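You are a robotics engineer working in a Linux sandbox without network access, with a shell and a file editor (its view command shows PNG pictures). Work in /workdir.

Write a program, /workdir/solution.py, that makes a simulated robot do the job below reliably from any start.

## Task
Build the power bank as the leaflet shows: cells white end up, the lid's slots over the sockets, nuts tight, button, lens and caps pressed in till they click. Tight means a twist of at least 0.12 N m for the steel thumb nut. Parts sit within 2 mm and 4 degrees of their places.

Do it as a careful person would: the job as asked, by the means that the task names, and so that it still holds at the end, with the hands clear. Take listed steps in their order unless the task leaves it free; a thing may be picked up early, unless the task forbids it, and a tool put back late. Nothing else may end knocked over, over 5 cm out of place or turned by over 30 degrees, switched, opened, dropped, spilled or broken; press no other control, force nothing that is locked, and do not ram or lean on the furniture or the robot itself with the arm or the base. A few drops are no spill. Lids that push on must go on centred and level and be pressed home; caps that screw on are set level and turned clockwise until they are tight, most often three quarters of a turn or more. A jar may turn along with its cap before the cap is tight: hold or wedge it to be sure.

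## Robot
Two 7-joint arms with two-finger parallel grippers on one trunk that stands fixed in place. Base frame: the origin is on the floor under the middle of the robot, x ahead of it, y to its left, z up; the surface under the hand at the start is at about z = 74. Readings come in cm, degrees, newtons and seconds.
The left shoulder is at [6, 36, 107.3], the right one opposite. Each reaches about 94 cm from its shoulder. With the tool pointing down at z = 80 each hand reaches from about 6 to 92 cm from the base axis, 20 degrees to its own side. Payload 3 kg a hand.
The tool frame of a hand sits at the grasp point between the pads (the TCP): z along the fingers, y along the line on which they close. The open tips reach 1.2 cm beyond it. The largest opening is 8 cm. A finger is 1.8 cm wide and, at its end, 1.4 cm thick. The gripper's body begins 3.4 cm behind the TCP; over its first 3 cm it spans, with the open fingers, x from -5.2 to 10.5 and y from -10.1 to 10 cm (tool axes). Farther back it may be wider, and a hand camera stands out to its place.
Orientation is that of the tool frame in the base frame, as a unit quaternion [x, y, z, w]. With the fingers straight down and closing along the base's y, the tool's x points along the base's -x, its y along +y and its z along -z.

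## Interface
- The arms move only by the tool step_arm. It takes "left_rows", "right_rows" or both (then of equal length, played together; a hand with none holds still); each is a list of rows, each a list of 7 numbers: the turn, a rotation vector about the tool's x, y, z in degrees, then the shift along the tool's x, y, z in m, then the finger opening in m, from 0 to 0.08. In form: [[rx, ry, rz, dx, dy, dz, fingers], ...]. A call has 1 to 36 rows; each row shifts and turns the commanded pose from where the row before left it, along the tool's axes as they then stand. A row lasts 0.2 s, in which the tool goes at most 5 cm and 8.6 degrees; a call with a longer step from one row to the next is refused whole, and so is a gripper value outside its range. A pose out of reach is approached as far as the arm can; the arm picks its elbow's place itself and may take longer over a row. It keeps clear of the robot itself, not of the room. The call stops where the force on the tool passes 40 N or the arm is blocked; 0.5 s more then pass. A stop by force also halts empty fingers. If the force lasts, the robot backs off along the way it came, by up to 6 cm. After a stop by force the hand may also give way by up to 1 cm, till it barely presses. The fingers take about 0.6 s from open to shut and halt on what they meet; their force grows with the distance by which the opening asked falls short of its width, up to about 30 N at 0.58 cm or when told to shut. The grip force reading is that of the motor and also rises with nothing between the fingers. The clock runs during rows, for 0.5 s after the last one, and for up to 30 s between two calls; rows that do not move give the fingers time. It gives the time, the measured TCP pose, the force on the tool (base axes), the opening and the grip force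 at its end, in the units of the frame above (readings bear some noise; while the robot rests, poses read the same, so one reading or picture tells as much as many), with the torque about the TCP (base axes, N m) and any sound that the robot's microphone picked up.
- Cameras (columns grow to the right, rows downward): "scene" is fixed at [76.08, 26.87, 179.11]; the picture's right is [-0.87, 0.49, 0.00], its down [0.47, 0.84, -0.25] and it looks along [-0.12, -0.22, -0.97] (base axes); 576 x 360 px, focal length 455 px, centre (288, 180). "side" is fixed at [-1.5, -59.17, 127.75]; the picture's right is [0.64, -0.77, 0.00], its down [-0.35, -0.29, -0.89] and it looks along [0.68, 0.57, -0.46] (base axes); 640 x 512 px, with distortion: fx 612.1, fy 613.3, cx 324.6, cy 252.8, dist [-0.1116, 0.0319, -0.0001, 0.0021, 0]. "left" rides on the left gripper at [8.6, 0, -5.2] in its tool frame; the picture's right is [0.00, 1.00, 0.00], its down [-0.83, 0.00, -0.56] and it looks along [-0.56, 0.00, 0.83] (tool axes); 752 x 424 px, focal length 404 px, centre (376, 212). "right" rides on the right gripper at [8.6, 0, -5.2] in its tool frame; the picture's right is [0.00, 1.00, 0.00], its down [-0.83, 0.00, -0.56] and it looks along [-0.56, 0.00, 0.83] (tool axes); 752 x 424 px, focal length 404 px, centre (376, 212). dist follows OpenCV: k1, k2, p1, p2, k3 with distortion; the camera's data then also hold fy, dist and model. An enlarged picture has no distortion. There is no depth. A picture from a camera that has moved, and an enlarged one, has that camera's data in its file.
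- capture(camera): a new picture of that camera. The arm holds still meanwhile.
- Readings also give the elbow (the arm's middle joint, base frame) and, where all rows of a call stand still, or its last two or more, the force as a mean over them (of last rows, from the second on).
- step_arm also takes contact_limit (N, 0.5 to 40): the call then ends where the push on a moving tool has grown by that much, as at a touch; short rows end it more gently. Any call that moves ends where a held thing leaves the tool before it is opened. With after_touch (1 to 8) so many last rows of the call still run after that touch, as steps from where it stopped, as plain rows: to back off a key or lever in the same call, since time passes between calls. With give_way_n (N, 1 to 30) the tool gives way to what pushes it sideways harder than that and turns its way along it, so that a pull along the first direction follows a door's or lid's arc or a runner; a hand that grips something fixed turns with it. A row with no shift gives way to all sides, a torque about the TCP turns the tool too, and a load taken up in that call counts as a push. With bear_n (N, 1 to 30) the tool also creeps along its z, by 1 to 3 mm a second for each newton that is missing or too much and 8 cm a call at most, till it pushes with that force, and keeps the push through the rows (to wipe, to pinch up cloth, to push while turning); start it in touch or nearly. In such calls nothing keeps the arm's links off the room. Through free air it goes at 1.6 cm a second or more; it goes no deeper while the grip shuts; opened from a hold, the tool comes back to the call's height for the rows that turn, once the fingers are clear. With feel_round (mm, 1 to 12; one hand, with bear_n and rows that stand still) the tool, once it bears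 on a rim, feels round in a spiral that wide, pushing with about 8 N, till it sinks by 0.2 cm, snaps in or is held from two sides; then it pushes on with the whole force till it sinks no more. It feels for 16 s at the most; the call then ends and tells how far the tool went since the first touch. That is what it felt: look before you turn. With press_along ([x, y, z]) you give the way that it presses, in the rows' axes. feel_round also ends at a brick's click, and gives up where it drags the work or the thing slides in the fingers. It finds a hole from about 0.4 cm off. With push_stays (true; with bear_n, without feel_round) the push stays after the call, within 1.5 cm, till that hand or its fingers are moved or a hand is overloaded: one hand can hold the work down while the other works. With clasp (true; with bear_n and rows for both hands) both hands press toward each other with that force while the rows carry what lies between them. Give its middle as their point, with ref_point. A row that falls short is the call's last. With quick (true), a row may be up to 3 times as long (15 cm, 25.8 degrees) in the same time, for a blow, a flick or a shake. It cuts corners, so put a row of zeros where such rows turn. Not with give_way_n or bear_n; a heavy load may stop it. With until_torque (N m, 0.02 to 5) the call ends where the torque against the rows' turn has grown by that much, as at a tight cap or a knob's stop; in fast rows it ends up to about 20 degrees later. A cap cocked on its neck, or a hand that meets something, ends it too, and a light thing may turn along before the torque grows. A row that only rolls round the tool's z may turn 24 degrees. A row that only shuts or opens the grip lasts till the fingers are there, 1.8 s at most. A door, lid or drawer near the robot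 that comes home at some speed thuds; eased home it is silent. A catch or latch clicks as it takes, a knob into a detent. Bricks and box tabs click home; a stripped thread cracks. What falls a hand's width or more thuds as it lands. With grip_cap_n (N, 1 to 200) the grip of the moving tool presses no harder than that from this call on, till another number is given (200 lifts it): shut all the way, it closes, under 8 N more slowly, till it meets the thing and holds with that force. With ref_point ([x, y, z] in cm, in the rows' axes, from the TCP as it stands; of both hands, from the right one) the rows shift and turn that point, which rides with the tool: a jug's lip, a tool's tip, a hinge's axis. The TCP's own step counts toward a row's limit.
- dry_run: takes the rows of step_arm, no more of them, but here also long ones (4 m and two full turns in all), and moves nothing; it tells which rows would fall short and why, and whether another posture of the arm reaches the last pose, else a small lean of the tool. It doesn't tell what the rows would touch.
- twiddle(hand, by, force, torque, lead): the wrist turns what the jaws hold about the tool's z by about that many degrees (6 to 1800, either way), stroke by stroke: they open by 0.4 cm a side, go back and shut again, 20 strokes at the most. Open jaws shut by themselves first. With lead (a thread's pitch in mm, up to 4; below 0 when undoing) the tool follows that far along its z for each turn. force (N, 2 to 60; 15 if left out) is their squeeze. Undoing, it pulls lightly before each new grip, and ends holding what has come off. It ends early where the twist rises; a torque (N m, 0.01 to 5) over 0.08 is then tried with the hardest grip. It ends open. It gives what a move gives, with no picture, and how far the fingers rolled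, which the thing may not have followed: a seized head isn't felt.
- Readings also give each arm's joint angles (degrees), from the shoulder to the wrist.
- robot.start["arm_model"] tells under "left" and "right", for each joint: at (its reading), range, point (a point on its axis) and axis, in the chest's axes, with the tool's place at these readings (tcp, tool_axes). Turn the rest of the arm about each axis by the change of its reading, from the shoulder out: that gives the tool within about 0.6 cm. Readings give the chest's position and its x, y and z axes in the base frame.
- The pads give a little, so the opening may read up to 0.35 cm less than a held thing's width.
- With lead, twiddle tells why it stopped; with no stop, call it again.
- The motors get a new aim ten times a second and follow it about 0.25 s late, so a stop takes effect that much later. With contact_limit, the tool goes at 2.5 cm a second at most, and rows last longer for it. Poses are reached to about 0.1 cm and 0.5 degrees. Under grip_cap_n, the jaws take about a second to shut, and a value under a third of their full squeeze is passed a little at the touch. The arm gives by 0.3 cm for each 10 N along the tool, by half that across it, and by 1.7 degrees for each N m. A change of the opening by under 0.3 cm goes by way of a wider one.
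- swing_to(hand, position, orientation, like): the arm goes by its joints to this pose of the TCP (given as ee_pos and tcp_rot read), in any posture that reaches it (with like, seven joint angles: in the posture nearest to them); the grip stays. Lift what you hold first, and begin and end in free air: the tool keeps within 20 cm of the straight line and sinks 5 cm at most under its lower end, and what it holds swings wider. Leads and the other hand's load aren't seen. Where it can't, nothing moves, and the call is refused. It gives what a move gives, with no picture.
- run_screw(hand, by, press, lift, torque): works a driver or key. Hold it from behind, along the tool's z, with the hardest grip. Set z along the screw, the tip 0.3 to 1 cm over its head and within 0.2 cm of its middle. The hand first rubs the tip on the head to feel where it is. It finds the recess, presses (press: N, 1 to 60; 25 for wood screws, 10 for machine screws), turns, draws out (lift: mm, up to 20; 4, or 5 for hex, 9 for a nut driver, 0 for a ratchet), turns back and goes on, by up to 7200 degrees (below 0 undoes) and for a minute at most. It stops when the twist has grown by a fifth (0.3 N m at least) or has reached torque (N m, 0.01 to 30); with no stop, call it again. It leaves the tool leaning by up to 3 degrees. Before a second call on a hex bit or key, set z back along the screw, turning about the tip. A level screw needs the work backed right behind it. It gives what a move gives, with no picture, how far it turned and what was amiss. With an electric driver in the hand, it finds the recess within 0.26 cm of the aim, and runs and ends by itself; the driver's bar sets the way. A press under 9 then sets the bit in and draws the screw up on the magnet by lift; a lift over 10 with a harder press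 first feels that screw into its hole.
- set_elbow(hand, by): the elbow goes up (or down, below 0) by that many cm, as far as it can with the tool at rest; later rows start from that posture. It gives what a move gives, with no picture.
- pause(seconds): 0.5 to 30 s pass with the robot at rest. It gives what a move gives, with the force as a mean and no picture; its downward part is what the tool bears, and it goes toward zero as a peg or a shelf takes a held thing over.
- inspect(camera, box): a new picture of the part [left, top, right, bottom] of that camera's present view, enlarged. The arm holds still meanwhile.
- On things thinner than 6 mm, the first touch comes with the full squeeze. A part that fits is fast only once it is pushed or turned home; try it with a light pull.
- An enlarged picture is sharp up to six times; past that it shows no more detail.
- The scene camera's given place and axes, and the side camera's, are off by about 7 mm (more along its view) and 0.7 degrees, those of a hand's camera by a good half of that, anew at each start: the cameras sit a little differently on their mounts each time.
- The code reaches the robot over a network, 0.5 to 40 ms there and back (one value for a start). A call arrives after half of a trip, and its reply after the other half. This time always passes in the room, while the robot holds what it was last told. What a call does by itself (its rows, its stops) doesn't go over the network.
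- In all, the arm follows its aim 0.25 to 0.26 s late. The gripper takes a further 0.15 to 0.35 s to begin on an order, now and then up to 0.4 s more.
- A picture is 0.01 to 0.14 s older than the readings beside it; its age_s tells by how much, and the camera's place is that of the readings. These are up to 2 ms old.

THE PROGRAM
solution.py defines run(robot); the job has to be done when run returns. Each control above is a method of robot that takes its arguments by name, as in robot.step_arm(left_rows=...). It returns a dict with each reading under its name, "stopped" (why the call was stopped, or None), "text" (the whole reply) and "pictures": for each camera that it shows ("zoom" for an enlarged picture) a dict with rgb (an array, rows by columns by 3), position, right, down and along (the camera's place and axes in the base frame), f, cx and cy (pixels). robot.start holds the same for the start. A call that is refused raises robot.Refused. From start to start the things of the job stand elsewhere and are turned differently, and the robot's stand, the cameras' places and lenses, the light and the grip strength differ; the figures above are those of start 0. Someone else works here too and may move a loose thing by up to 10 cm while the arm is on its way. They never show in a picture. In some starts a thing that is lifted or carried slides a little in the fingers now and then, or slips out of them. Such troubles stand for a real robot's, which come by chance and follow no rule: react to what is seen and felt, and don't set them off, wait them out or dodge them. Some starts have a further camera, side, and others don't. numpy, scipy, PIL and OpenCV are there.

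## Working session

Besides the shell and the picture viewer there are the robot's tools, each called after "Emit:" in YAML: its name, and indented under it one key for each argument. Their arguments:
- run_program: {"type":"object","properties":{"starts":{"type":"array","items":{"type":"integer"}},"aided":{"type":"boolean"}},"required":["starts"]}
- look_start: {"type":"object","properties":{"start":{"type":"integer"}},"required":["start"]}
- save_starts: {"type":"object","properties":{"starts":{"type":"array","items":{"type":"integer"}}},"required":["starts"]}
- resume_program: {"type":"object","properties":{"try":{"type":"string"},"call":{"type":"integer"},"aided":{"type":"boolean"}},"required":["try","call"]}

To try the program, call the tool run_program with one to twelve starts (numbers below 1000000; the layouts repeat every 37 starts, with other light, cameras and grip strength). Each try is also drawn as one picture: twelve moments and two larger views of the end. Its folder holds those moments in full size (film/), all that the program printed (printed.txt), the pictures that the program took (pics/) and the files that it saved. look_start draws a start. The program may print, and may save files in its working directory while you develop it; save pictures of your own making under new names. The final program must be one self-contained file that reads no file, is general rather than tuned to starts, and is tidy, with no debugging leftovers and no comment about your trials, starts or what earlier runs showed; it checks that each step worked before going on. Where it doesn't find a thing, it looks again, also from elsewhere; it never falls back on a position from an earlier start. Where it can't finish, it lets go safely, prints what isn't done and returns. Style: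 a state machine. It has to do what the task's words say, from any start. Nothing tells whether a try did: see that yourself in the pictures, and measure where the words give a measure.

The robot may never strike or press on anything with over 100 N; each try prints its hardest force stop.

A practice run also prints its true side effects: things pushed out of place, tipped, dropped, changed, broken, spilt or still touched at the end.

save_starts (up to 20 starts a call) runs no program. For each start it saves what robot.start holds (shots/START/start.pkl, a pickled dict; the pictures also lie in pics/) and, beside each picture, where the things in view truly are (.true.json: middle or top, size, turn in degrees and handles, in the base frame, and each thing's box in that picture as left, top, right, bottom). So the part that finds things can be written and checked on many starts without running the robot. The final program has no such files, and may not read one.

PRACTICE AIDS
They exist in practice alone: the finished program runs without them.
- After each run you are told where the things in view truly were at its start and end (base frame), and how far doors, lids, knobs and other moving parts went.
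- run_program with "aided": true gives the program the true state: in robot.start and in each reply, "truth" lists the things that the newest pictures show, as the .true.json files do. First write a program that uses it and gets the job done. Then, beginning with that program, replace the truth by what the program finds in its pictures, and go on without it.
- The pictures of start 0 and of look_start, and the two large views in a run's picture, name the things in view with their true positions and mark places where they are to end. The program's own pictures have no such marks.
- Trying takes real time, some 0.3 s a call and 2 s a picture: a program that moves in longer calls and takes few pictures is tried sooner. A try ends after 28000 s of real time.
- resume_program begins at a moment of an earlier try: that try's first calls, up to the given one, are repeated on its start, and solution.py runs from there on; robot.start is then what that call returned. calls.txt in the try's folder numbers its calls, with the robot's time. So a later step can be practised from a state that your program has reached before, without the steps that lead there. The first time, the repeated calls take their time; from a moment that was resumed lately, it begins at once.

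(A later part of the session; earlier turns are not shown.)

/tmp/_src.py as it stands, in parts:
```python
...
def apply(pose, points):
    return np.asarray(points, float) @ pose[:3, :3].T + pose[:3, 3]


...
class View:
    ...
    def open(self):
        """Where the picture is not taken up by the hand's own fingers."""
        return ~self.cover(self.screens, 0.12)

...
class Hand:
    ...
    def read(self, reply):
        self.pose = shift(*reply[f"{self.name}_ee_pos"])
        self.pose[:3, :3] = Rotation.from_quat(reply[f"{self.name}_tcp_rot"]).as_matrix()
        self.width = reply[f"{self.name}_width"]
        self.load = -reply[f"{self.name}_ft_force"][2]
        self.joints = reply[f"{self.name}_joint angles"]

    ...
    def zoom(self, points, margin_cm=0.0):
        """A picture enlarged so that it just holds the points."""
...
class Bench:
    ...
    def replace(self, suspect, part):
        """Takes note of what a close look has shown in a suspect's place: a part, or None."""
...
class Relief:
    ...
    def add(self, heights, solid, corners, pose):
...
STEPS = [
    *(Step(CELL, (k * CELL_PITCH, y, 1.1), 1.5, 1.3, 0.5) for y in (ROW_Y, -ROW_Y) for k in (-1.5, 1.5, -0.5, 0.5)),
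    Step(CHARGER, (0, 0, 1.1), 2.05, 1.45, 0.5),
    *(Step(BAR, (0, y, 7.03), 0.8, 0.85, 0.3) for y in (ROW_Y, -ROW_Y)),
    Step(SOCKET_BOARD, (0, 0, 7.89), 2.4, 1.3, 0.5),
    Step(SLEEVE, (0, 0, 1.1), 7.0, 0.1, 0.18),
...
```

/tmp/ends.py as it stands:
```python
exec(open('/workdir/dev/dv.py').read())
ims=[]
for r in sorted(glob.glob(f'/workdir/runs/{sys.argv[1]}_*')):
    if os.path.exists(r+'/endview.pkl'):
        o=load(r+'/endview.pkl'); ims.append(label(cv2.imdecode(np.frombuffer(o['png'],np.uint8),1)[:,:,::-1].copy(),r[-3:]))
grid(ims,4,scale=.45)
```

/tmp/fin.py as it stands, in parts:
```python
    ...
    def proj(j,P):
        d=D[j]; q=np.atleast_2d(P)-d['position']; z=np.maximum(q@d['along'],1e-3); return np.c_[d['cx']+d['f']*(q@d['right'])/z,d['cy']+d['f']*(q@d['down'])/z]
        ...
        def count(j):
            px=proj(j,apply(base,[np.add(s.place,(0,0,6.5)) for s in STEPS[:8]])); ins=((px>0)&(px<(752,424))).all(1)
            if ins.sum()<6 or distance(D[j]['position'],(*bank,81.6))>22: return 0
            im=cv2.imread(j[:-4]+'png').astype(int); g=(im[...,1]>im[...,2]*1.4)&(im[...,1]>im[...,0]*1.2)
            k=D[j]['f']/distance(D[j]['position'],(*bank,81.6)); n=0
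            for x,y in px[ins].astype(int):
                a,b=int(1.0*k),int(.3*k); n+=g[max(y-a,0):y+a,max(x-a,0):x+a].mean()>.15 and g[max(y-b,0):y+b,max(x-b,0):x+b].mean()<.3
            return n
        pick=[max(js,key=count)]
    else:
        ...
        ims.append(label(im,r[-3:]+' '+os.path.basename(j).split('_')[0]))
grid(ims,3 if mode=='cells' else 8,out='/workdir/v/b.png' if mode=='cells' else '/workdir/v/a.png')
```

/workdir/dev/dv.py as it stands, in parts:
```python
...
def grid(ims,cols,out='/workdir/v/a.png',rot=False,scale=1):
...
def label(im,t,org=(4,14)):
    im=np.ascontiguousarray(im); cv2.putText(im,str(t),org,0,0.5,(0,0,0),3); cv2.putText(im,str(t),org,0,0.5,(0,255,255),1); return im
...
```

```bash
cd /workdir && export OMP_NUM_THREADS=1; for r in runs/057_*; do echo -n "$(grep -ci 'heard.*\(click\|snap\)' $r/log.txt) "; done; echo; python3 /tmp/ends.py 057; echo 374; W=170 dev/lg 057_start374 422 437 | cut -c1-170; echo 377; P='look|route|SETB|stock|TOUCH' W=170 dev/ev 057_start377 536 690 | head -50
```

```text
4 4 4 4 4 4 4 4 4 
374
 #422 555s swin R0 46.95,-23.96,18.66 err[4.95 24.04 -15.34] F[0.2 0.5 0. ] w3.63 q15,-6,1,151,0,36,-14 
 #424 557s step R6 47.08,-23.95,10.34 err[0.12 0.04 0.14] F[0.3 -0. -0.8] w3.63 q15,7,2,151,-1,22,-13 
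 look#425 hover contact bar score 1.00 moved [-0.03 -0.03 0.01 0. -0. -0.05]
 #426 558s step R3 46.99,-24.05,10.25 err[0.06 -0.03 0.05] F[0. 0.1 0.2] w3.63 q15,7,1,151,-1,21,-13 
 #427 562s step R17 46.95,-23.99,2.05 err[0.02 0.03 -0.01] F[0.1 -0.8 0.3] w3.63 q15,22,1,149,-2,9,-12 cl4.0 
 #428 563s step R5 47.02,-23.98,1.55 err[0.09 0.04 -0.01] F[-0.1 -0.1 0.2] w3.63 q15,23,0,148,-2,8,-12 cl4.0 
 #429 564s step R2 46.85,-24.11,1.55 err[-0.08 -0.09 -0.01] F[-0.4 0.8 -0.5] w3.63 q15,23,0,148,-2,8,-12 cl4.0 
 #430 565s step R2 46.83,-24.02,1.56 err[-0.1 0. 0. ] F[-0.1 0.6 0.2] w3.63 q15,23,0,148,-2,8,-12 cl4.0 
 #431 566s step R2 46.83,-24.02,1.56 err[-0.1 0. 0. ] F[0.4 0. 0. ] w3.63 q15,23,0,148,-2,8,-12 cl4.0 
 #432 567s step R2 46.97,-24.00,1.56 err[0.04 0.02 0. ] F[0.3 -0.2 0. ] w3.63 q15,23,0,148,-2,8,-12 cl4.0 
 #433 568s step R1 46.96,-24.00,1.55 err[0.03 0.02 -0.01] F[0. -0.2 -0. ] w0.0 q15,23,0,148,-2,8,-12 {'grip_cap_n': 25.0} 
 #434 570s step R3 46.96,-24.00,1.55 err[0.03 0.02 -0.01] F[-0.2 -0.2 0.1] w0.81 q15,23,0,148,-2,8,-12 
 #435 571s step R1 46.96,-24.00,1.55 err[0.03 0.02 -0.01] F[-0.1 -0.2 0.2] w0.81 q15,23,0,148,-2,8,-12 
!! SETBACK the right hand didn't get hold of the contact bar
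== #435 571s cpu60 recover contact bar(10)
 #436 573s step R8 47.08,-24.00,14.51 err[0.15 0.02 0.01] F[0.3 0.6 -0.7] w0.81 q14,0,2,151,0,28,-13 
== #436 573s cpu60 survey contact bar(10)
 #437 574s step R1 46.96,-24.03,18.72 err[0.03 -0.01 0.02] F[-0.4 0.1 -0.4] w0.81 q14,-7,2,151,0,36,-14 
377
!! SETBACK the left hand was stopped on its way: @row 10: the held thing left the tool
== #572 728s take_stock sleeve(12)
 stock cap+z@50.8,-37.0:0.97 lid+z@74.5,-26.0:0.82 lens-z@44.8,-24.5:0.80 nut+z@54.1,-0.9:0.74 nut+z@47.2,1.1:0.74 cap+z@76.0,-40.7:0.73 butt-z@48.7,-8.2:0.71 slee+y@74.6
 look#581 examine sleeve score 0.87 moved [-0.13 -0.38 -0.02 -7.7 3.81 0.08]
 route ('sleeve', '+y~9', ([74.5 , 13.08, 77.55])) pickLt48y65o1.60^0.00c5.8 > put_downLt51y-75o1.60^0.00c4.7 > pickLt0y15o7.37^0.00c0.4 > carryLt0y-90o6.87^0.00c0.8
 look#584 hover sleeve score 0.92 moved [-0.02 -0.03 -0.01 -0.05 -0.17 0.2 ]
 #586 771s step L20 72.61,20.20,6.24 err[-0.01 -0.08 3.2 ] F[-0.9 0.4 -0.3] w1.63  cl4.0 @row 15: TOUCH
!! SETBACK the left hand met something on its way down to the sleeve
== #625 790s take_stock sleeve(12)
 stock cap+z@76.0,-40.7:0.94 cap+z@50.8,-37.0:0.94 lid+z@74.5,-26.0:0.88 nut+z@47.2,1.1:0.80 nut+z@54.1,-0.9:0.79 butt-z@48.7,-8.2:0.66 lens-z@44.8,-24.5:0.66 slee+y@74.7
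 look#634 examine sleeve score 0.86 moved [3.04 6.58 -0.53 -5.89 -12.27 -179.26]
 route ('sleeve', '+y~9', ([74.53, 13.04, 77.58])) pickLt48y66o1.60^0.00c7.3 > put_downLt51y-75o1.60^0.00c4.7 > pickLt0y15o7.37^0.00c0.4 > carryLt0y-90o6.87^0.00c0.8
 look#637 hover sleeve score 0.75 moved [-0.03 0.02 -0.02 0.01 -0.03 0.17]
 #639 836s step L20 72.57,20.20,6.20 err[-0.04 -0.08 3.13] F[0.5 -0.4 0.8] w1.61  cl4.0 @row 15: TOUCH
!! SETBACK the left hand met something on its way down to the sleeve
== #678 855s take_stock sleeve(12)
 stock cap+z@50.8,-37.0:0.97 cap+z@76.0,-40.7:0.97 lid+z@74.5,-26.0:0.82 nut+z@54.1,-0.9:0.80 nut+z@47.2,1.1:0.77 butt-z@48.7,-8.2:0.65 lens-z@44.8,-24.5:0.58 slee+y@75.2
 look#687 examine sleeve score 0.89 moved [-0.69 -0.2 -0.01 -7.65 3.9 -0. ]
 route ('sleeve', '+y~9', ([74.49, 13.07, 77.55])) pickLt48y66o1.60^0.00c8.8 > put_downLt51y-75o1.60^0.00c4.7 > pickLt0y15o7.37^0.00c0.4 > carryLt0y-90o6.87^0.00c0.8
 look#690 hover sleeve score 0.98 moved [-0.05 -0.01 0.01 0. -0. 0. ]
```

View /workdir/v/a.png

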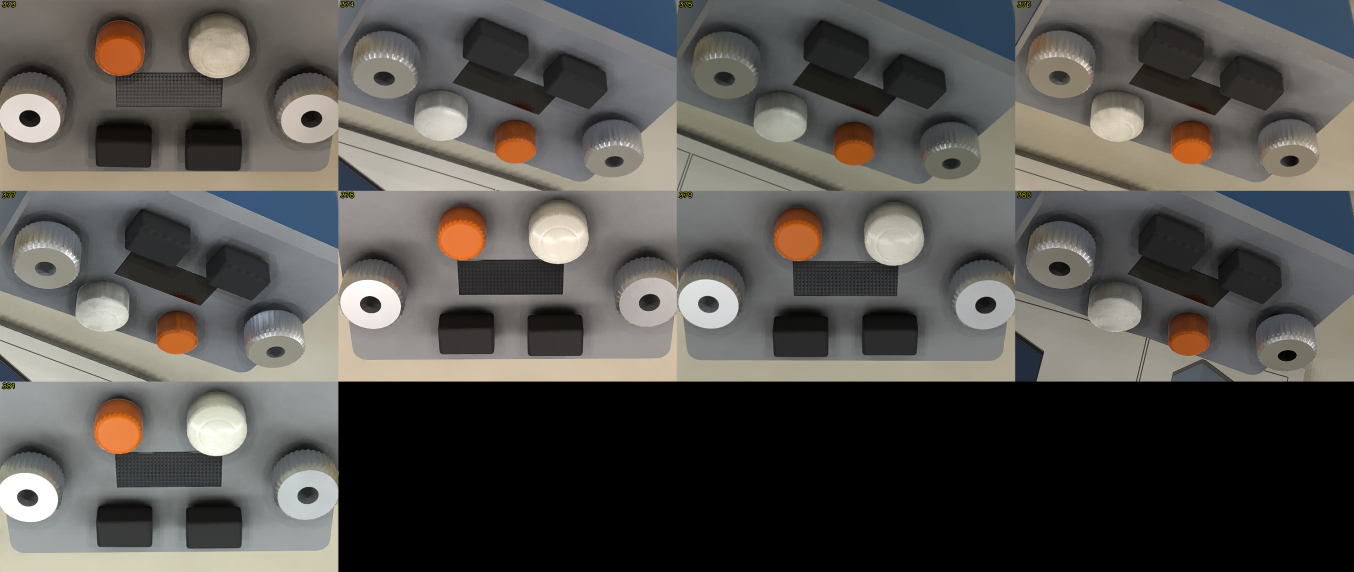

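```bash
cd /workdir && export OMP_NUM_THREADS=1; W=170 dev/lg 057_start377 582 588 | cut -c1-190; W=170 dev/lg 057_start377 688 704 | cut -c1-190; echo 374; P='stock|route' W=250 dev/ev 057_start374 436 490 | head -3; echo 379; n=$(grep -n "place contact bar" runs/057_start379/log.txt | cut -c1-120); echo "$n"; echo 380; W=170 dev/lg 057_start380 668 683 | cut -c1-170; python3 dev/lk.py 057_start377:581,584,690
```

```text
 #583 766s step L20 71.64,18.12,10.28 err[-0.01 -0.03 0.08] F[0.4 -0. -0.7] w3.03 q24,56,-29,76,66,88,42 
 look#584 hover sleeve score 0.92 moved [-0.02 -0.03 -0.01 -0.05 -0.17 0.2 ]
 #585 767s step L3 71.59,18.04,10.20 err[-0.03 -0.06 0. ] F[-0.1 -0. 0.1] w1.63 q24,56,-29,77,66,88,42 
 #586 771s step L20 72.61,20.20,6.24 err[-0.01 -0.08 3.2 ] F[-0.9 0.4 -0.3] w1.63 q20,61,-27,71,65,88,40 cl4.0 @row 15: TOUCH
 #587 772s step L5 73.55,22.45,6.22 err[-0.06 0.07 -0.02] F[0.2 -1. 0.1] w1.63 q17,63,-27,68,65,90,41 
!! SETBACK the left hand met something on its way down to the sleeve
== #587 772s cpu95 recover sleeve(12)
 #588 774s step L6 73.52,22.43,14.50 err[-0.09 0.05 0. ] F[-0.5 0. -0.1] w1.63 q18,54,-28,71,62,93,44 
== #588 774s cpu95 survey sleeve(12)
 #689 894s step L21 71.69,18.15,10.15 err[0.07 0.03 -0.05] F[0. 0.2 -0.4] w2.96 q14,53,-15,77,56,82,45 
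 look#690 hover sleeve score 0.98 moved [-0.05 -0.01 0.01 0. -0. 0. ]
 #691 895s step L3 71.68,18.14,10.15 err[0.11 0.03 -0.05] F[-0.1 -0.2 0. ] w1.61 q14,53,-15,77,56,82,45 
 #692 900s step L20 72.53,20.27,3.07 err[-0.03 -0.03 -0.02] F[0.4 -0.2 0.3] w1.61 q11,62,-13,70,56,81,42 cl4.0 
 #693 903s step L14 71.66,18.10,2.99 err[0.09 -0.01 -0.1 ] F[0. -0.1 0. ] w1.61 q13,61,-12,73,56,79,42 cl4.0 
 #694 904s step L2 71.51,18.11,3.09 err[-0.06 -0. 0. ] F[-0.1 0.5 0.3] w1.61 q13,60,-12,74,56,79,42 cl4.0 
 #695 905s step L1 71.52,18.13,3.11 err[-0.05 0.02 0.02] F[-0.1 -0. 0.4] w0.2 q13,60,-12,74,56,78,42 {'grip_cap_n': 25.0} 
 #696 906s step L3 71.55,18.02,4.32 err[-0.02 -0.09 0.03] F[-0.9 0.1 -0.7] w0.21 q13,59,-12,74,56,79,43 
 #697 907s step L3 71.56,18.03,10.13 err[-0.01 -0.08 -0.07] F[1.3 -0.4 -0.8] w0.21 q14,53,-14,77,55,82,45 
== #697 907s cpu136 plan sleeve(12)
 route ('sleeve', '+x~15', ([52. , -2. , 97.38])) hand_overRt84y52o7.17^0.00c6.8 > carryRt0y90o6.87^0.00c0.9
== #697 907s cpu136 hand_over sleeve(12)
 #699 912s step L18 52.03,1.09,18.39 err[-0.16 -0.03 -0.07] F[-0.1 -0.1 -0.9] w0.2 q25,17,2,140,137,66,-61 
 #700 915s swin R0 46.23,-14.59,27.92 err[4.23 33.41 -6.08] F[-0.4 -0.5 0. ] w7.98 q25,-13,-14,160,117,63,-139 
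 #702 917s step R5 46.19,-14.54,24.90 err[0. 0.03 -0.04] F[0.4 0.4 -0.2] w7.22 q25,-7,-15,160,119,67,-144 
 #703 919s step R6 49.09,-8.23,24.22 err[-0.02 0.03 0.07] F[0.3 0. -0.2] w7.22 q29,1,-10,152,128,65,-145 
374
== #473 588s take_stock contact bar(10)
 stock lid+z@74.4,-26.1:0.92 nut+z@36.2,-18.1:0.83 cap+z@40.2,-10.1:0.75 butt-z@84.0,-39.0:0.73 nut+z@43.7,-14.3:0.71 cap+z@55.2,-39.6:0.70 sock+z@67.5,-12.0:0.70 slee+z@52.7,12.7:0.64 lens-z@81.7,-5.2:0.62 cont+z@41.4,-25.2:0.78 missing []
 route ('contact bar', '+z', ([41.41, -25.23, 74.45])) pickRt0y30o3.60^0.00c0.5 > carryRt0y90o3.60^0.61c1.6
379
437:  look#415 place contact bar score 0.60 moved [ 0.08 -0.05  0.23 -0.68  3.62 -0.94]
440:  look#421 place contact bar score 0.84 moved [ 0.02  0.03  0.13  0.05 10.86 -0.3 ]
481:  look#454 place contact bar score 0.97 moved [ 0.01 -0.04 -0.04 -0.23  0.36 -0.32]
514:  look#479 place contact bar score 0.98 moved [ 0.03  0.05 -0.03  0.19 -0.93 -0.68]
380
 #668 1180s step L16 64.78,1.73,23.62 err[0.04 0.02 0.02] F[-0.2 -0.2 0.3] w7.96 q30,28,1,93,0,58,69 
== #669 1180s cpu70 choose button(16)
== #669 1180s cpu70 plan button(16)
 route ('button', '-z', ([45.42, -26.92, 74.69])) pickRt0y60o2.09^0.00c0.0 > hand_overLt90y0o2.50^0.00c4.3 > carryLt0y-76o2.70^0.00c0.0
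== #669 1180s cpu71 pick button(16)
 #670 1184s swin L0 41.96,47.97,33.94 err[-22.78 46.26 10.34] F[0.4 0.4 0.3] w7.96 q-18,-30,-1,147,0,63,-18 
 #672 1185s step L5 41.98,47.97,34.02 err[-0.02 -0.03 0.02] F[-0.1 -0.2 0.1] w7.96 q-18,-30,-1,147,0,63,-18 
 #673 1187s swin R0 45.46,-26.90,18.68 err[3.46 21.1 -15.32] F[0.3 0.6 0.4] w2.8 q12,-10,1,154,0,36,-48 
 #675 1188s step R6 45.41,-26.86,10.32 err[-0.01 0.06 0.12] F[0.4 0.2 -0.6] w3.0 q12,4,1,155,0,20,-47 
 look#676 hover button score 0.98 moved [0.05 -0.01 0. -0. 0. 0. ]
 #677 1190s step R3 45.49,-26.90,10.30 err[0.02 0.03 0.1 ] F[-0.2 -0.3 0.3] w2.07 q12,4,1,155,0,20,-48 
 #678 1194s step R16 45.45,-26.90,2.46 err[-0.02 0.03 -0.12] F[-0.3 -0.6 0.2] w2.07 q12,20,1,153,0,8,-47 cl4.0 
 #679 1195s step R5 45.44,-26.90,2.04 err[-0.03 0.03 -0.04] F[-0.2 0.2 0.2] w2.07 q12,21,1,152,0,7,-47 cl4.0 
 #680 1197s step R1 45.44,-26.90,2.04 err[-0.03 0.03 -0.04] F[0.1 -0.2 0. ] w0.06 q12,21,1,152,0,7,-47 {'grip_cap_n': 4.0} 
 #681 1198s step R1 45.44,-26.90,2.04 err[-0.03 0.03 -0.04] F[-0.3 -0.1 -0.3] w0.06 q12,21,1,152,0,7,-47 {'grip_cap_n': 25.0} 
 #682 1199s step R3 45.44,-26.90,2.04 err[-0.03 0.03 -0.04] F[-0.3 -0.1 0.1] w0.88 q12,21,1,152,0,7,-47 
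 #683 1200s step R1 45.44,-26.90,2.04 err[-0.03 0.03 -0.04] F[0.2 0. 0.2] w0.88 q12,21,1,152,0,7,-47 
!! SETBACK the right hand didn't get hold of the button
== #683 1200s cpu71 recover button(16)
```

View /workdir/v/a.png

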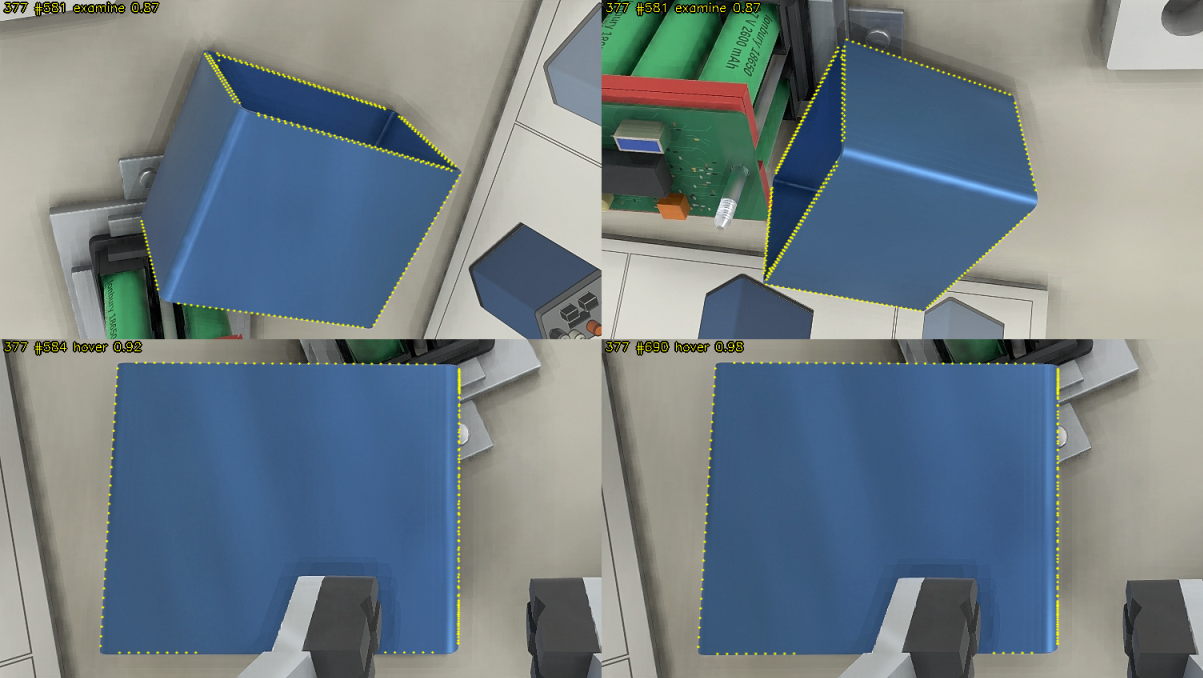

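```bash
cd /workdir && cat src/*.py > solution.py && python3 -m py_compile solution.py && mkdir -p backup/c0530 && cp src/*.py backup/c0530/ && cp solution.py backup/c0530/solution.clean && md5sum solution.py && diff backup/c0425/solution.clean solution.py
```

```text
93285da4a02f34d67f0f178ac7927e67  solution.py
2240,2241c2240
<                 self.trouble = trouble
<                 self.tally["setbacks"] += 1
---
>                 self.count_setback(trouble)
2245a2245,2249
>     def count_setback(self, trouble):
>         self.trouble = trouble
>         self.tally["setbacks"] += 1
>         print(f"Setback: {trouble}.")
> 
2598,2599c2602
<         self.tally["setbacks"] += 1
<         self.trouble = Setback(f"the {target.kind.name} doesn't sit as it should")
---
>         self.count_setback(Setback(f"the {target.kind.name} doesn't sit as it should"))
```

Emit:
run_program:
  starts: [382,383,384,385,386,387,388,389]
  aided: false

```text
start 382: the program ran to its end; ended at 1483 s after 816 calls; force stops 0; side effects: none; picture: runs/058_start382/film.png
truly, at the start (base frame, cm): lithium cell middle [60.8, 30.1, 77.2], turned -143.0 degrees; lithium cell middle [54.8, 18.5, 77.2], turned 137.0 degrees; lithium cell middle [62.6, 9.9, 77.6], turned -1.0 degrees; lithium cell middle [55.3, 0.3, 77.2], turned -3.0 degrees; lithium cell middle [56.7, 28.1, 77.2], turned -123.0 degrees; lithium cell middle [67.8, 13.8, 77.6], turned 140.0 degrees; lithium cell middle [67.4, 9.4, 77.6], turned -173.0 degrees; lithium cell middle [64.7, -0.7, 77.2], turned 177.0 degrees; upright charging board middle [76.2, -27.0, 77.4], turned -90.0 degrees; contact bar middle [79.8, -15.8, 74.4], turned -151.0 degrees; contact bar middle [81.4, -31.9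, 74.4], turned 102.0 degrees; socket board middle [67.5, -27.0, 76.7], turned -90.0 degrees; aluminium sleeve middle [77.9, -0.4, 77.9], turned 106.0 degrees; power bank lid middle [74.5, -41.0, 76.5], turned -90.0 degrees; steel thumb nut middle [58.5, -15.3, 74.6], turned 43.0 degrees; steel thumb nut middle [60.1, -4.8, 74.6], turned -65.0 degrees
truly, at the end (base frame, cm): lithium cell middle [67.4, -6.9, 78.3], turned 82.0 degrees; lithium cell middle [70.7, -13.2, 78.3], turned 77.0 degrees; lithium cell middle [70.7, -11.0, 78.3], turned 34.0 degrees; lithium cell middle [70.7, -8.9, 78.3], turned 12.0 degrees; lithium cell middle [67.4, -13.2, 78.3], turned -78.0 degrees; lithium cell middle [67.4, -9.0, 78.3], turned 130.0 degrees; lithium cell middle [67.4, -11.1, 78.3], turned 174.0 degrees; lithium cell middle [70.7, -6.8, 78.3], turned 102.0 degrees; upright charging board middle [69.1, -10.1, 78.1], turned -90.0 degrees; contact bar middle [70.7, -10.0, 81.4], turned -90.0 degrees; contact bar middle [67.4, -10.0, 81.4], turned -90.0 degrees; socket board middle [69.0, -10.0, 82.4], turned -90.0 degrees; aluminium sleeve middle [69.0, -10.0, 79.0], turned 90.0 degrees; power bank lid middle [69.0, -10.0, 83.2], turned -90.0 degrees; steel thumb nut middle [69.0, -6.2, 84.2], turned 22.0 degrees; steel thumb nut middle [69.0, -13.8, 84.2], turned -43.0 degrees
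The power bank is built.

start 383: the program ran to its end; ended at 1783 s after 1145 calls; force stops 0; side effects: none; picture: runs/058_start383/film.png
truly, at the start (base frame, cm): lithium cell middle [63.4, 39.9, 77.2], turned 147.0 degrees; lithium cell middle [62.8, 14.3, 77.6], turned -13.0 degrees; lithium cell middle [65.0, 10.5, 77.6], turned 34.0 degrees; lithium cell middle [67.2, 6.6, 77.6], turned 81.0 degrees; lithium cell middle [93.3, 19.6, 77.2], turned 158.0 degrees; lithium cell middle [67.0, 16.7, 77.6], turned 175.0 degrees; lithium cell middle [69.2, 12.9, 77.6], turned -138.0 degrees; lithium cell middle [78.7, 3.3, 77.2], turned -83.0 degrees; upright charging board middle [76.2, -22.0, 77.4], turned -90.0 degrees; contact bar middle [48.3, -31.0, 74.4], turned 171.0 degrees; contact bar middle [44.2, -17.8, 74.4], turned 99.0 degrees; socket board middle [67.5, -22.0, 76.7], turned -90.0 degrees; aluminium sleeve middle [50.0, -2.5, 77.9], turned 5.0 degrees; power bank lid middle [74.5, -36.0, 76.5], turned -90.0 degrees; steel thumb nut middle [58.9, -9.6, 74.6], turned 15.0 degrees; steel thumb nut middle [53.6, -46.6, 74.6], turned 113.0 degrees
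truly, at the end (base frame, cm): lithium cell middle [70.7, -1.8, 78.3], turned 162.0 degrees; lithium cell middle [70.7, -6.1, 78.3], turned -12.0 degrees; lithium cell middle [70.7, -3.9, 78.3], turned 36.0 degrees; lithium cell middle [70.6, -8.2, 78.3], turned 35.0 degrees; lithium cell middle [67.4, -6.1, 78.3], turned 113.0 degrees; lithium cell middle [67.4, -1.8, 78.3], turned -124.0 degrees; lithium cell middle [67.4, -8.2, 78.3], turned -93.0 degrees; lithium cell middle [67.4, -4.0, 78.3], turned -127.0 degrees; upright charging board middle [68.9, -5.0, 78.1], turned -90.0 degrees; contact bar middle [70.6, -5.0, 81.4], turned -90.0 degrees; contact bar middle [67.4, -5.0, 81.4], turned 90.0 degrees; socket board middle [69.0, -5.0, 82.4], turned -90.0 degrees; aluminium sleeve middle [69.0, -5.0, 79.0], turned 90.0 degrees; power bank lid middle [69.0, -5.0, 83.2], turned -90.0 degrees; steel thumb nut middle [69.0, -8.8, 84.2], turned 32.0 degrees; steel thumb nut middle [69.0, -1.2, 84.2], turned 116.0 degrees
Setback: the right hand was stopped on its way: stopped in row 1 (right hand): the held thing left the tool; the commanded pose is now the measured one.
Setback: the right hand was stopped on its way: stopped in row 2 (right hand): the held thing left the tool; the commanded pose is now the measured one.
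Setback: the nut didn't come along: stopped in row 4 (right hand): the held thing left the tool; the commanded pose is now the measured one.
Setback: the left hand was stopped on its way: stopped in row 22 (left hand): the held thing left the tool; the commanded pose is now the measured one.
The power bank is built.

start 384: the program ran to its end; ended at 1435 s after 785 calls; force stops 0; side effects: none; picture: runs/058_start384/film.png
truly, at the start (base frame, cm): lithium cell middle [59.4, 20.2, 77.2], turned -134.0 degrees; lithium cell middle [64.4, 17.7, 77.6], turned -18.0 degrees; lithium cell middle [66.2, 13.7, 77.6], turned 29.0 degrees; lithium cell middle [68.1, 9.7, 77.6], turned 76.0 degrees; lithium cell middle [84.8, 20.4, 77.2], turned -138.0 degrees; lithium cell middle [68.7, 19.8, 77.6], turned 170.0 degrees; lithium cell middle [70.6, 15.8, 77.6], turned -143.0 degrees; lithium cell middle [84.9, -10.4, 77.2], turned -27.0 degrees; upright charging board middle [81.2, -27.0, 77.4], turned -90.0 degrees; contact bar middle [66.3, -58.5, 74.4], turned -177.0 degrees; contact bar middle [58.4, -26.7, 75.3], turned 149.0 degrees; socket board middle [72.5, -27.0, 76.7], turned -90.0 degrees; aluminium sleeve middle [61.2, -5.1, 77.9], turned -27.0 degrees; power bank lid middle [79.5, -41.0, 76.5], turned -90.0 degrees; steel thumb nut middle [52.3, -38.2, 74.6], turned 10.0 degrees; steel thumb nut middle [86.4, -21.4, 74.6], turned 99.0 degrees
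truly, at the end (base frame, cm): lithium cell middle [75.6, -6.8, 78.3], turned 136.0 degrees; lithium cell middle [75.6, -11.1, 78.3], turned 17.0 degrees; lithium cell middle [75.7, -8.9, 78.3], turned 34.0 degrees; lithium cell middle [75.6, -13.1, 78.3], turned 21.0 degrees; lithium cell middle [72.3, -11.0, 78.3], turned 132.0 degrees; lithium cell middle [72.3, -6.8, 78.3], turned -124.0 degrees; lithium cell middle [72.3, -8.9, 78.3], turned -138.0 degrees; lithium cell middle [72.3, -13.2, 78.3], turned -56.0 degrees; upright charging board middle [74.0, -10.0, 78.1], turned -90.0 degrees; contact bar middle [75.6, -10.0, 81.4], turned -90.0 degrees; contact bar middle [72.4, -10.0, 81.4], turned -90.0 degrees; socket board middle [74.0, -10.0, 82.4], turned -90.0 degrees; aluminium sleeve middle [74.0, -9.9, 79.0], turned -90.0 degrees; power bank lid middle [74.0, -9.9, 83.2], turned -90.0 degrees; steel thumb nut middle [74.0, -6.2, 84.2], turned 8.0 degrees; steel thumb nut middle [74.0, -13.8, 84.2], turned 105.0 degrees
The power bank is built.

start 385: the program ran to its end; ended at 1513 s after 884 calls; force stops 0; side effects: none; picture: runs/058_start385/film.png
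truly, at the start (base frame, cm): lithium cell middle [61.5, 18.0, 77.2], turned 99.0 degrees; lithium cell middle [69.8, 14.1, 77.6], turned -54.0 degrees; lithium cell middle [69.0, 9.8, 77.6], turned -7.0 degrees; lithium cell middle [68.2, 5.5, 77.6], turned 40.0 degrees; lithium cell middle [82.5, 21.3, 77.2], turned 111.0 degrees; lithium cell middle [74.6, 13.2, 77.6], turned 134.0 degrees; lithium cell middle [73.8, 8.9, 77.6], turned -179.0 degrees; lithium cell middle [84.2, 0.7, 77.2], turned -144.0 degrees; upright charging board middle [86.2, -27.0, 77.4], turned -90.0 degrees; contact bar middle [66.0, -20.8, 75.5], turned -59.0 degrees; contact bar middle [61.5, -47.7, 74.4], turned 35.0 degrees; socket board middle [77.5, -27.0, 76.7], turned -90.0 degrees; aluminium sleeve middle [86.0, 11.4, 77.9], turned -131.0 degrees; power bank lid middle [84.5, -41.0, 76.5], turned -90.0 degrees; steel thumb nut middle [55.7, -21.3, 74.6], turned -179.0 degrees; steel thumb nut middle [64.8, -38.0, 74.6], turned -3.0 degrees
truly, at the end (base frame, cm): lithium cell middle [80.7, -6.8, 78.3], turned 10.0 degrees; lithium cell middle [77.4, -11.0, 78.3], turned -60.0 degrees; lithium cell middle [80.7, -8.9, 78.3], turned 7.0 degrees; lithium cell middle [80.7, -13.1, 78.3], turned -9.0 degrees; lithium cell middle [77.4, -6.8, 78.3], turned 156.0 degrees; lithium cell middle [77.4, -13.1, 78.3], turned 101.0 degrees; lithium cell middle [80.6, -11.1, 78.3], turned -123.0 degrees; lithium cell middle [77.4, -8.9, 78.3], turned -102.0 degrees; upright charging board middle [79.0, -10.0, 78.1], turned -90.0 degrees; contact bar middle [77.4, -10.0, 81.4], turned -90.0 degrees; contact bar middle [80.6, -10.0, 81.4], turned 90.0 degrees; socket board middle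 [79.0, -10.0, 82.4], turned -90.0 degrees; aluminium sleeve middle [79.0, -9.9, 79.0], turned -90.0 degrees; power bank lid middle [79.0, -10.0, 83.2], turned -90.0 degrees; steel thumb nut middle [79.0, -6.2, 84.2], turned 143.0 degrees; steel thumb nut middle [79.0, -13.8, 84.2], turned 18.0 degrees
Setback: the right hand was stopped on its way: stopped in row 2 (right hand): the held thing left the tool; the commanded pose is now the measured one.
The power bank is built.

start 386: the program ran to its end; ended at 1387 s after 792 calls; force stops 0; side effects: none; picture: runs/058_start386/film.png
truly, at the start (base frame, cm): lithium cell middle [46.2, 34.4, 77.2], turned 115.0 degrees; lithium cell middle [42.5, 27.7, 77.2], turned -7.0 degrees; lithium cell middle [60.3, 25.4, 77.6], turned 5.0 degrees; lithium cell middle [60.4, 21.0, 77.6], turned 52.0 degrees; lithium cell middle [52.9, 32.1, 77.2], turned 5.0 degrees; lithium cell middle [74.7, 24.4, 77.2], turned -90.0 degrees; lithium cell middle [65.1, 25.5, 77.6], turned -167.0 degrees; lithium cell middle [79.3, 16.4, 77.2], turned 116.0 degrees; upright charging board middle [76.2, -12.0, 77.4], turned -90.0 degrees; contact bar middle [56.7, -19.2, 75.8], turned 132.0 degrees; contact bar middle [48.7, -26.7, 74.4], turned 11.0 degrees; socket board middle [67.5, -12.0, 76.7], turned -90.0 degrees; aluminium sleeve middle [79.7, 38.4, 77.9], turned -168.0 degrees; power bank lid middle [74.5, -26.0, 76.5], turned -90.0 degrees; steel thumb nut middle [85.5, -23.4, 74.6], turned 180.0 degrees; steel thumb nut middle [59.0, 9.0, 74.6], turned -132.0 degrees
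truly, at the end (base frame, cm): lithium cell middle [70.7, 8.1, 78.3], turned 131.0 degrees; lithium cell middle [70.7, 1.8, 78.3], turned -81.0 degrees; lithium cell middle [67.4, 1.9, 78.3], turned 50.0 degrees; lithium cell middle [67.4, 4.0, 78.3], turned 36.0 degrees; lithium cell middle [70.7, 6.1, 78.3], turned -40.0 degrees; lithium cell middle [70.7, 4.0, 78.3], turned -119.0 degrees; lithium cell middle [67.4, 6.1, 78.3], turned 179.0 degrees; lithium cell middle [67.4, 8.2, 78.3], turned 177.0 degrees; upright charging board middle [69.1, 5.0, 78.1], turned -90.0 degrees; contact bar middle [70.7, 5.0, 81.4], turned 90.0 degrees; contact bar middle [67.4, 5.0, 81.4], turned 90.0 degrees; socket board middle [69.0, 5.0, 82.4], turned -90.0 degrees; aluminium sleeve middle [69.0, 5.0, 79.0], turned 90.0 degrees; power bank lid middle [69.0, 5.0, 83.2], turned -90.0 degrees; steel thumb nut middle [69.0, 1.2, 84.2], turned -153.0 degrees; steel thumb nut middle [69.0, 8.8, 84.2], turned 169.0 degrees
The power bank is built.

start 387: the program ran to its end; ended at 1844 s after 1006 calls; force stops 0; side effects: none; picture: runs/058_start387/film.png
truly, at the start (base frame, cm): lithium cell middle [70.5, 28.6, 77.2], turned -141.0 degrees; lithium cell middle [59.9, 5.8, 77.2], turned 69.0 degrees; lithium cell middle [65.6, 10.8, 77.6], turned 4.0 degrees; lithium cell middle [65.6, 6.4, 77.6], turned 51.0 degrees; lithium cell middle [80.0, 6.9, 77.2], turned 99.0 degrees; lithium cell middle [86.8, 15.2, 77.2], turned 5.0 degrees; lithium cell middle [70.8, -0.5, 77.2], turned 69.0 degrees; lithium cell middle [84.3, -7.6, 77.2], turned -130.0 degrees; upright charging board middle [81.2, -27.0, 77.4], turned -90.0 degrees; contact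 bar middle [58.2, -44.5, 75.1], turned -63.0 degrees; contact bar middle [87.6, -24.0, 74.4], turned 97.0 degrees; socket board middle [72.5, -27.0, 76.7], turned -90.0 degrees; aluminium sleeve middle [49.1, -5.6, 77.9], turned 170.0 degrees; power bank lid middle [79.5, -41.0, 76.5], turned -90.0 degrees; steel thumb nut middle [64.5, -27.9, 76.0], turned 95.0 degrees; steel thumb nut middle [53.7, -20.2, 74.6], turned 141.0 degrees
truly, at the end (base frame, cm): lithium cell middle [72.4, -6.9, 78.3], turned -96.0 degrees; lithium cell middle [75.6, -13.2, 78.3], turned 11.0 degrees; lithium cell middle [75.7, -11.1, 78.3], turned 4.0 degrees; lithium cell middle [75.7, -9.0, 78.3], turned 65.0 degrees; lithium cell middle [72.4, -13.2, 78.3], turned 114.0 degrees; lithium cell middle [72.4, -9.0, 78.3], turned -84.0 degrees; lithium cell middle [75.7, -6.9, 78.3], turned -8.0 degrees; lithium cell middle [72.4, -11.1, 78.3], turned 110.0 degrees; upright charging board middle [73.9, -10.0, 78.1], turned -90.0 degrees; contact bar middle [72.4, -10.0, 81.4], turned 90.0 degrees; contact bar middle [75.7, -10.0, 81.4], turned -91.0 degrees; socket board middle [74.0, -10.0, 82.4], turned -90.0 degrees; aluminium sleeve middle [74.0, -10.0, 79.0], turned 90.0 degrees; power bank lid middle [74.0, -10.0, 83.2], turned -91.0 degrees; steel thumb nut middle [74.0, -13.8, 84.2], turned 66.0 degrees; steel thumb nut middle [74.0, -6.2, 84.2], turned 119.0 degrees
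The power bank is built.

start 388: the program ran to its end; ended at 1806 s after 971 calls; force stops 0; side effects: none; picture: runs/058_start388/film.png
truly, at the start (base frame, cm): lithium cell middle [47.5, 32.7, 77.2], turned -51.0 degrees; lithium cell middle [62.0, 28.2, 77.6], turned -43.0 degrees; lithium cell middle [51.3, 23.3, 77.2], turned 123.0 degrees; lithium cell middle [55.7, 13.4, 77.2], turned -63.0 degrees; lithium cell middle [71.1, 40.8, 77.2], turned 156.0 degrees; lithium cell middle [66.8, 28.2, 77.6], turned 145.0 degrees; lithium cell middle [66.8, 23.8, 77.6], turned -168.0 degrees; lithium cell middle [77.3, 21.0, 77.2], turned 117.0 degrees; upright charging board middle [76.2, -12.0, 77.4], turned -90.0 degrees; contact bar middle [79.1, 4.0, 74.4], turned 128.0 degrees; contact bar middle [46.4, -13.8, 74.4], turned -63.0 degrees; socket board middle [67.5, -12.0, 76.7], turned -90.0 degrees; aluminium sleeve middle [77.6, 27.5, 77.9], turned 9.0 degrees; power bank lid middle [74.5, -26.0, 76.5], turned -90.0 degrees; steel thumb nut middle [73.7, -3.4, 74.6], turned -147.0 degrees; steel thumb nut middle [41.5, -24.1, 74.6], turned 61.0 degrees
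truly, at the end (base frame, cm): lithium cell middle [70.6, 3.9, 78.3], turned -97.0 degrees; lithium cell middle [67.3, 6.1, 78.3], turned -55.0 degrees; lithium cell middle [70.7, 8.1, 78.3], turned 153.0 degrees; lithium cell middle [70.6, 1.9, 78.3], turned -123.0 degrees; lithium cell middle [70.6, 6.0, 78.3], turned 112.0 degrees; lithium cell middle [67.3, 4.0, 78.3], turned 115.0 degrees; lithium cell middle [67.4, 1.9, 78.3], turned -123.0 degrees; lithium cell middle [67.3, 8.1, 78.3], turned 58.0 degrees; upright charging board middle [68.9, 5.0, 78.1], turned -90.0 degrees; contact bar middle [70.6, 5.0, 81.4], turned -90.0 degrees; contact bar middle [67.3, 5.0, 81.4], turned -90.0 degrees; socket board middle [69.0, 5.0, 82.4], turned -90.0 degrees; aluminium sleeve middle [69.0, 5.0, 79.0], turned -90.0 degrees; power bank lid middle [69.0, 5.0, 83.2], turned -90.0 degrees; steel thumb nut middle [69.0, 1.2, 84.2], turned 149.0 degrees; steel thumb nut middle [69.0, 8.8, 84.2], turned 60.0 degrees
Setback: the charging board doesn't sit as it should.
Setback: there is no way to get the charging board to its place.
The power bank is built.

start 389: the program ran to its end; ended at 1443 s after 847 calls; force stops 0; side effects: none; picture: runs/058_start389/film.png
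truly, at the start (base frame, cm): lithium cell middle [57.1, 29.0, 77.2], turned 167.0 degrees; lithium cell middle [65.5, 21.7, 77.6], turned -42.0 degrees; lithium cell middle [54.6, 8.5, 77.2], turned 101.0 degrees; lithium cell middle [52.7, 1.7, 77.2], turned 116.0 degrees; lithium cell middle [77.7, 36.0, 77.2], turned 50.0 degrees; lithium cell middle [77.1, 29.2, 77.2], turned 19.0 degrees; lithium cell middle [70.3, 17.4, 77.6], turned -167.0 degrees; lithium cell middle [70.3, 13.0, 77.6], turned -120.0 degrees; upright charging board middle [78.1, -20.3, 77.4], turned -98.0 degrees; contact bar middle [57.4, -31.9, 75.8], turned 117.0 degrees; contact bar middle [59.2, -14.6, 75.8], turned -106.0 degrees; socket board middle [69.5, -19.0, 76.7], turned -98.0 degrees; aluminium sleeve middle [48.4, 28.3, 77.9], turned -84.0 degrees; power bank lid middle [74.4, -33.9, 76.5], turned -98.0 degrees; steel thumb nut middle [61.1, -6.1, 74.6], turned -87.0 degrees; steel thumb nut middle [70.1, -25.9, 76.0], turned 162.0 degrees
truly, at the end (base frame, cm): lithium cell middle [72.4, 3.2, 78.3], turned -118.0 degrees; lithium cell middle [72.3, -1.0, 78.3], turned -54.0 degrees; lithium cell middle [75.6, -3.1, 78.3], turned 41.0 degrees; lithium cell middle [75.6, -1.1, 78.3], turned 115.0 degrees; lithium cell middle [75.7, 3.1, 78.3], turned 50.0 degrees; lithium cell middle [75.6, 1.0, 78.3], turned -27.0 degrees; lithium cell middle [72.3, -3.1, 78.3], turned -124.0 degrees; lithium cell middle [72.4, 1.1, 78.3], turned -139.0 degrees; upright charging board middle [74.0, 0.0, 78.1], turned -91.0 degrees; contact bar middle [72.4, 0.0, 81.4], turned 89.0 degrees; contact bar middle [75.6, 0.0, 81.4], turned -90.0 degrees; socket board middle [74.0, 0.0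, 82.4], turned -91.0 degrees; aluminium sleeve middle [74.0, 0.0, 79.0], turned -91.0 degrees; power bank lid middle [74.0, 0.0, 83.2], turned -91.0 degrees; steel thumb nut middle [74.0, 3.8, 84.2], turned -74.0 degrees; steel thumb nut middle [74.0, -3.8, 84.2], turned 144.0 degrees
The power bank is built.
```

```bash
cd /workdir && export OMP_NUM_THREADS=1; python3 - <<'E'
s=open('/tmp/fin.py').read()
s=s.replace("pick=[max(js,key=count)]","""def full(j):
            px=proj(j,apply(base,[np.add(s.place,(0,0,6.5)) for s in STEPS[:8]])); return ((px>-15)&(px<(767,439))).all()
        def red(j):
            im=cv2.imread(j[:-4]+'png').astype(int); return (im[...,2]>im[...,1]*2.0).mean()
        pick=[max(js,key=lambda j:(lambda c:c and c+3*full(j)-6*(red(j)>.03))(count(j)))]""").replace("grid(ims,3 if","grid(ims,3 if")
open('/tmp/fin.py','w').write(s)
E
python3 /tmp/fin.py 058 cells; python3 /tmp/fin.py 058 end
```

```text
(no output)
```

View /workdir/v/b.png

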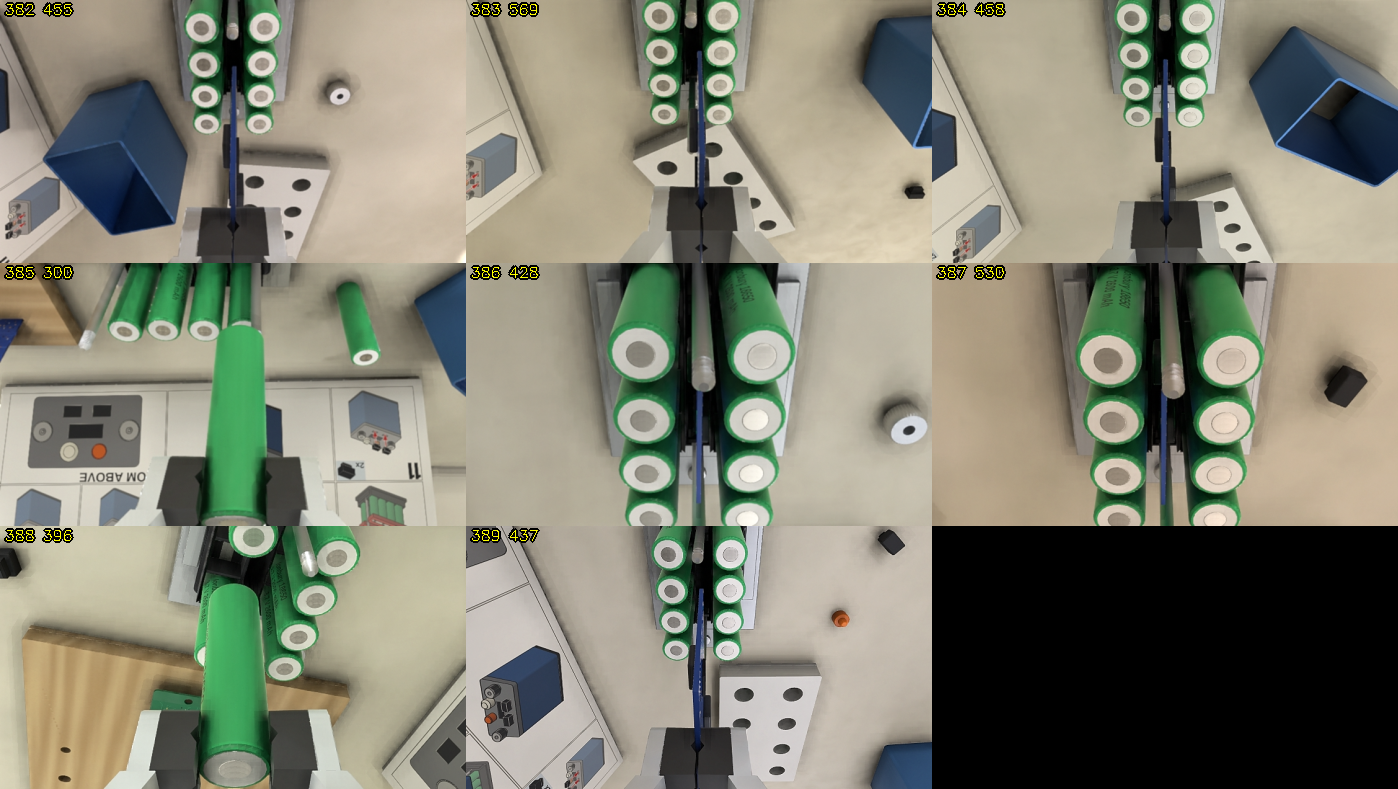

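View /workdir/v/a.png

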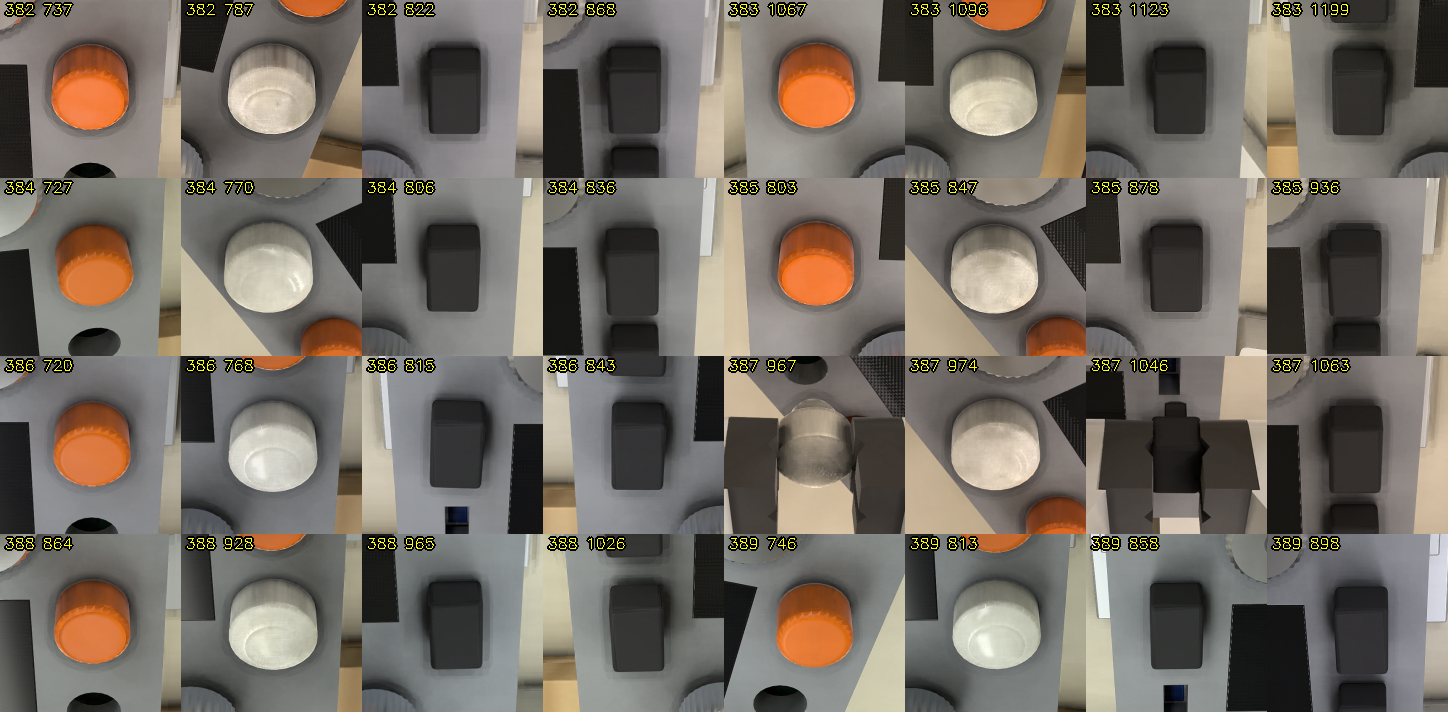

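```bash
cd /workdir && export OMP_NUM_THREADS=1; cat > /tmp/seq.py <<'E'
exec(open('/workdir/dev/dv.py').read())
ims=[]
for spec in sys.argv[2:]:
    r,a,b=spec.split(':')
    for p in sorted(glob.glob(f'/workdir/runs/*_start{r}/pics/*zoom.png'),key=lambda p:int(os.path.basename(p).split('_')[0])):
        n=int(os.path.basename(p).split('_')[0])
        if int(a)<=n<=int(b):
            im=cv2.imread(p); im=np.uint8(np.clip(im*min(2.0,215/np.percentile(im,98)),0,255)); s=float(sys.argv[1])
            ims.append(label(cv2.resize(im,None,fx=s,fy=s,interpolation=cv2.INTER_AREA),f'{r} {n}'))
grid(ims,int(1500/752/s))
E
python3 /tmp/seq.py .39 385:445:500 387:905:945 387:1020:1040 && cp v/a.png v/b.png; python3 /tmp/seq.py .49 388:440:520; grep capture runs/058_start388/calls.txt | awk 'NR%6==1' 
```

```text
2 6.6 s capture
459 678.0 s capture
```

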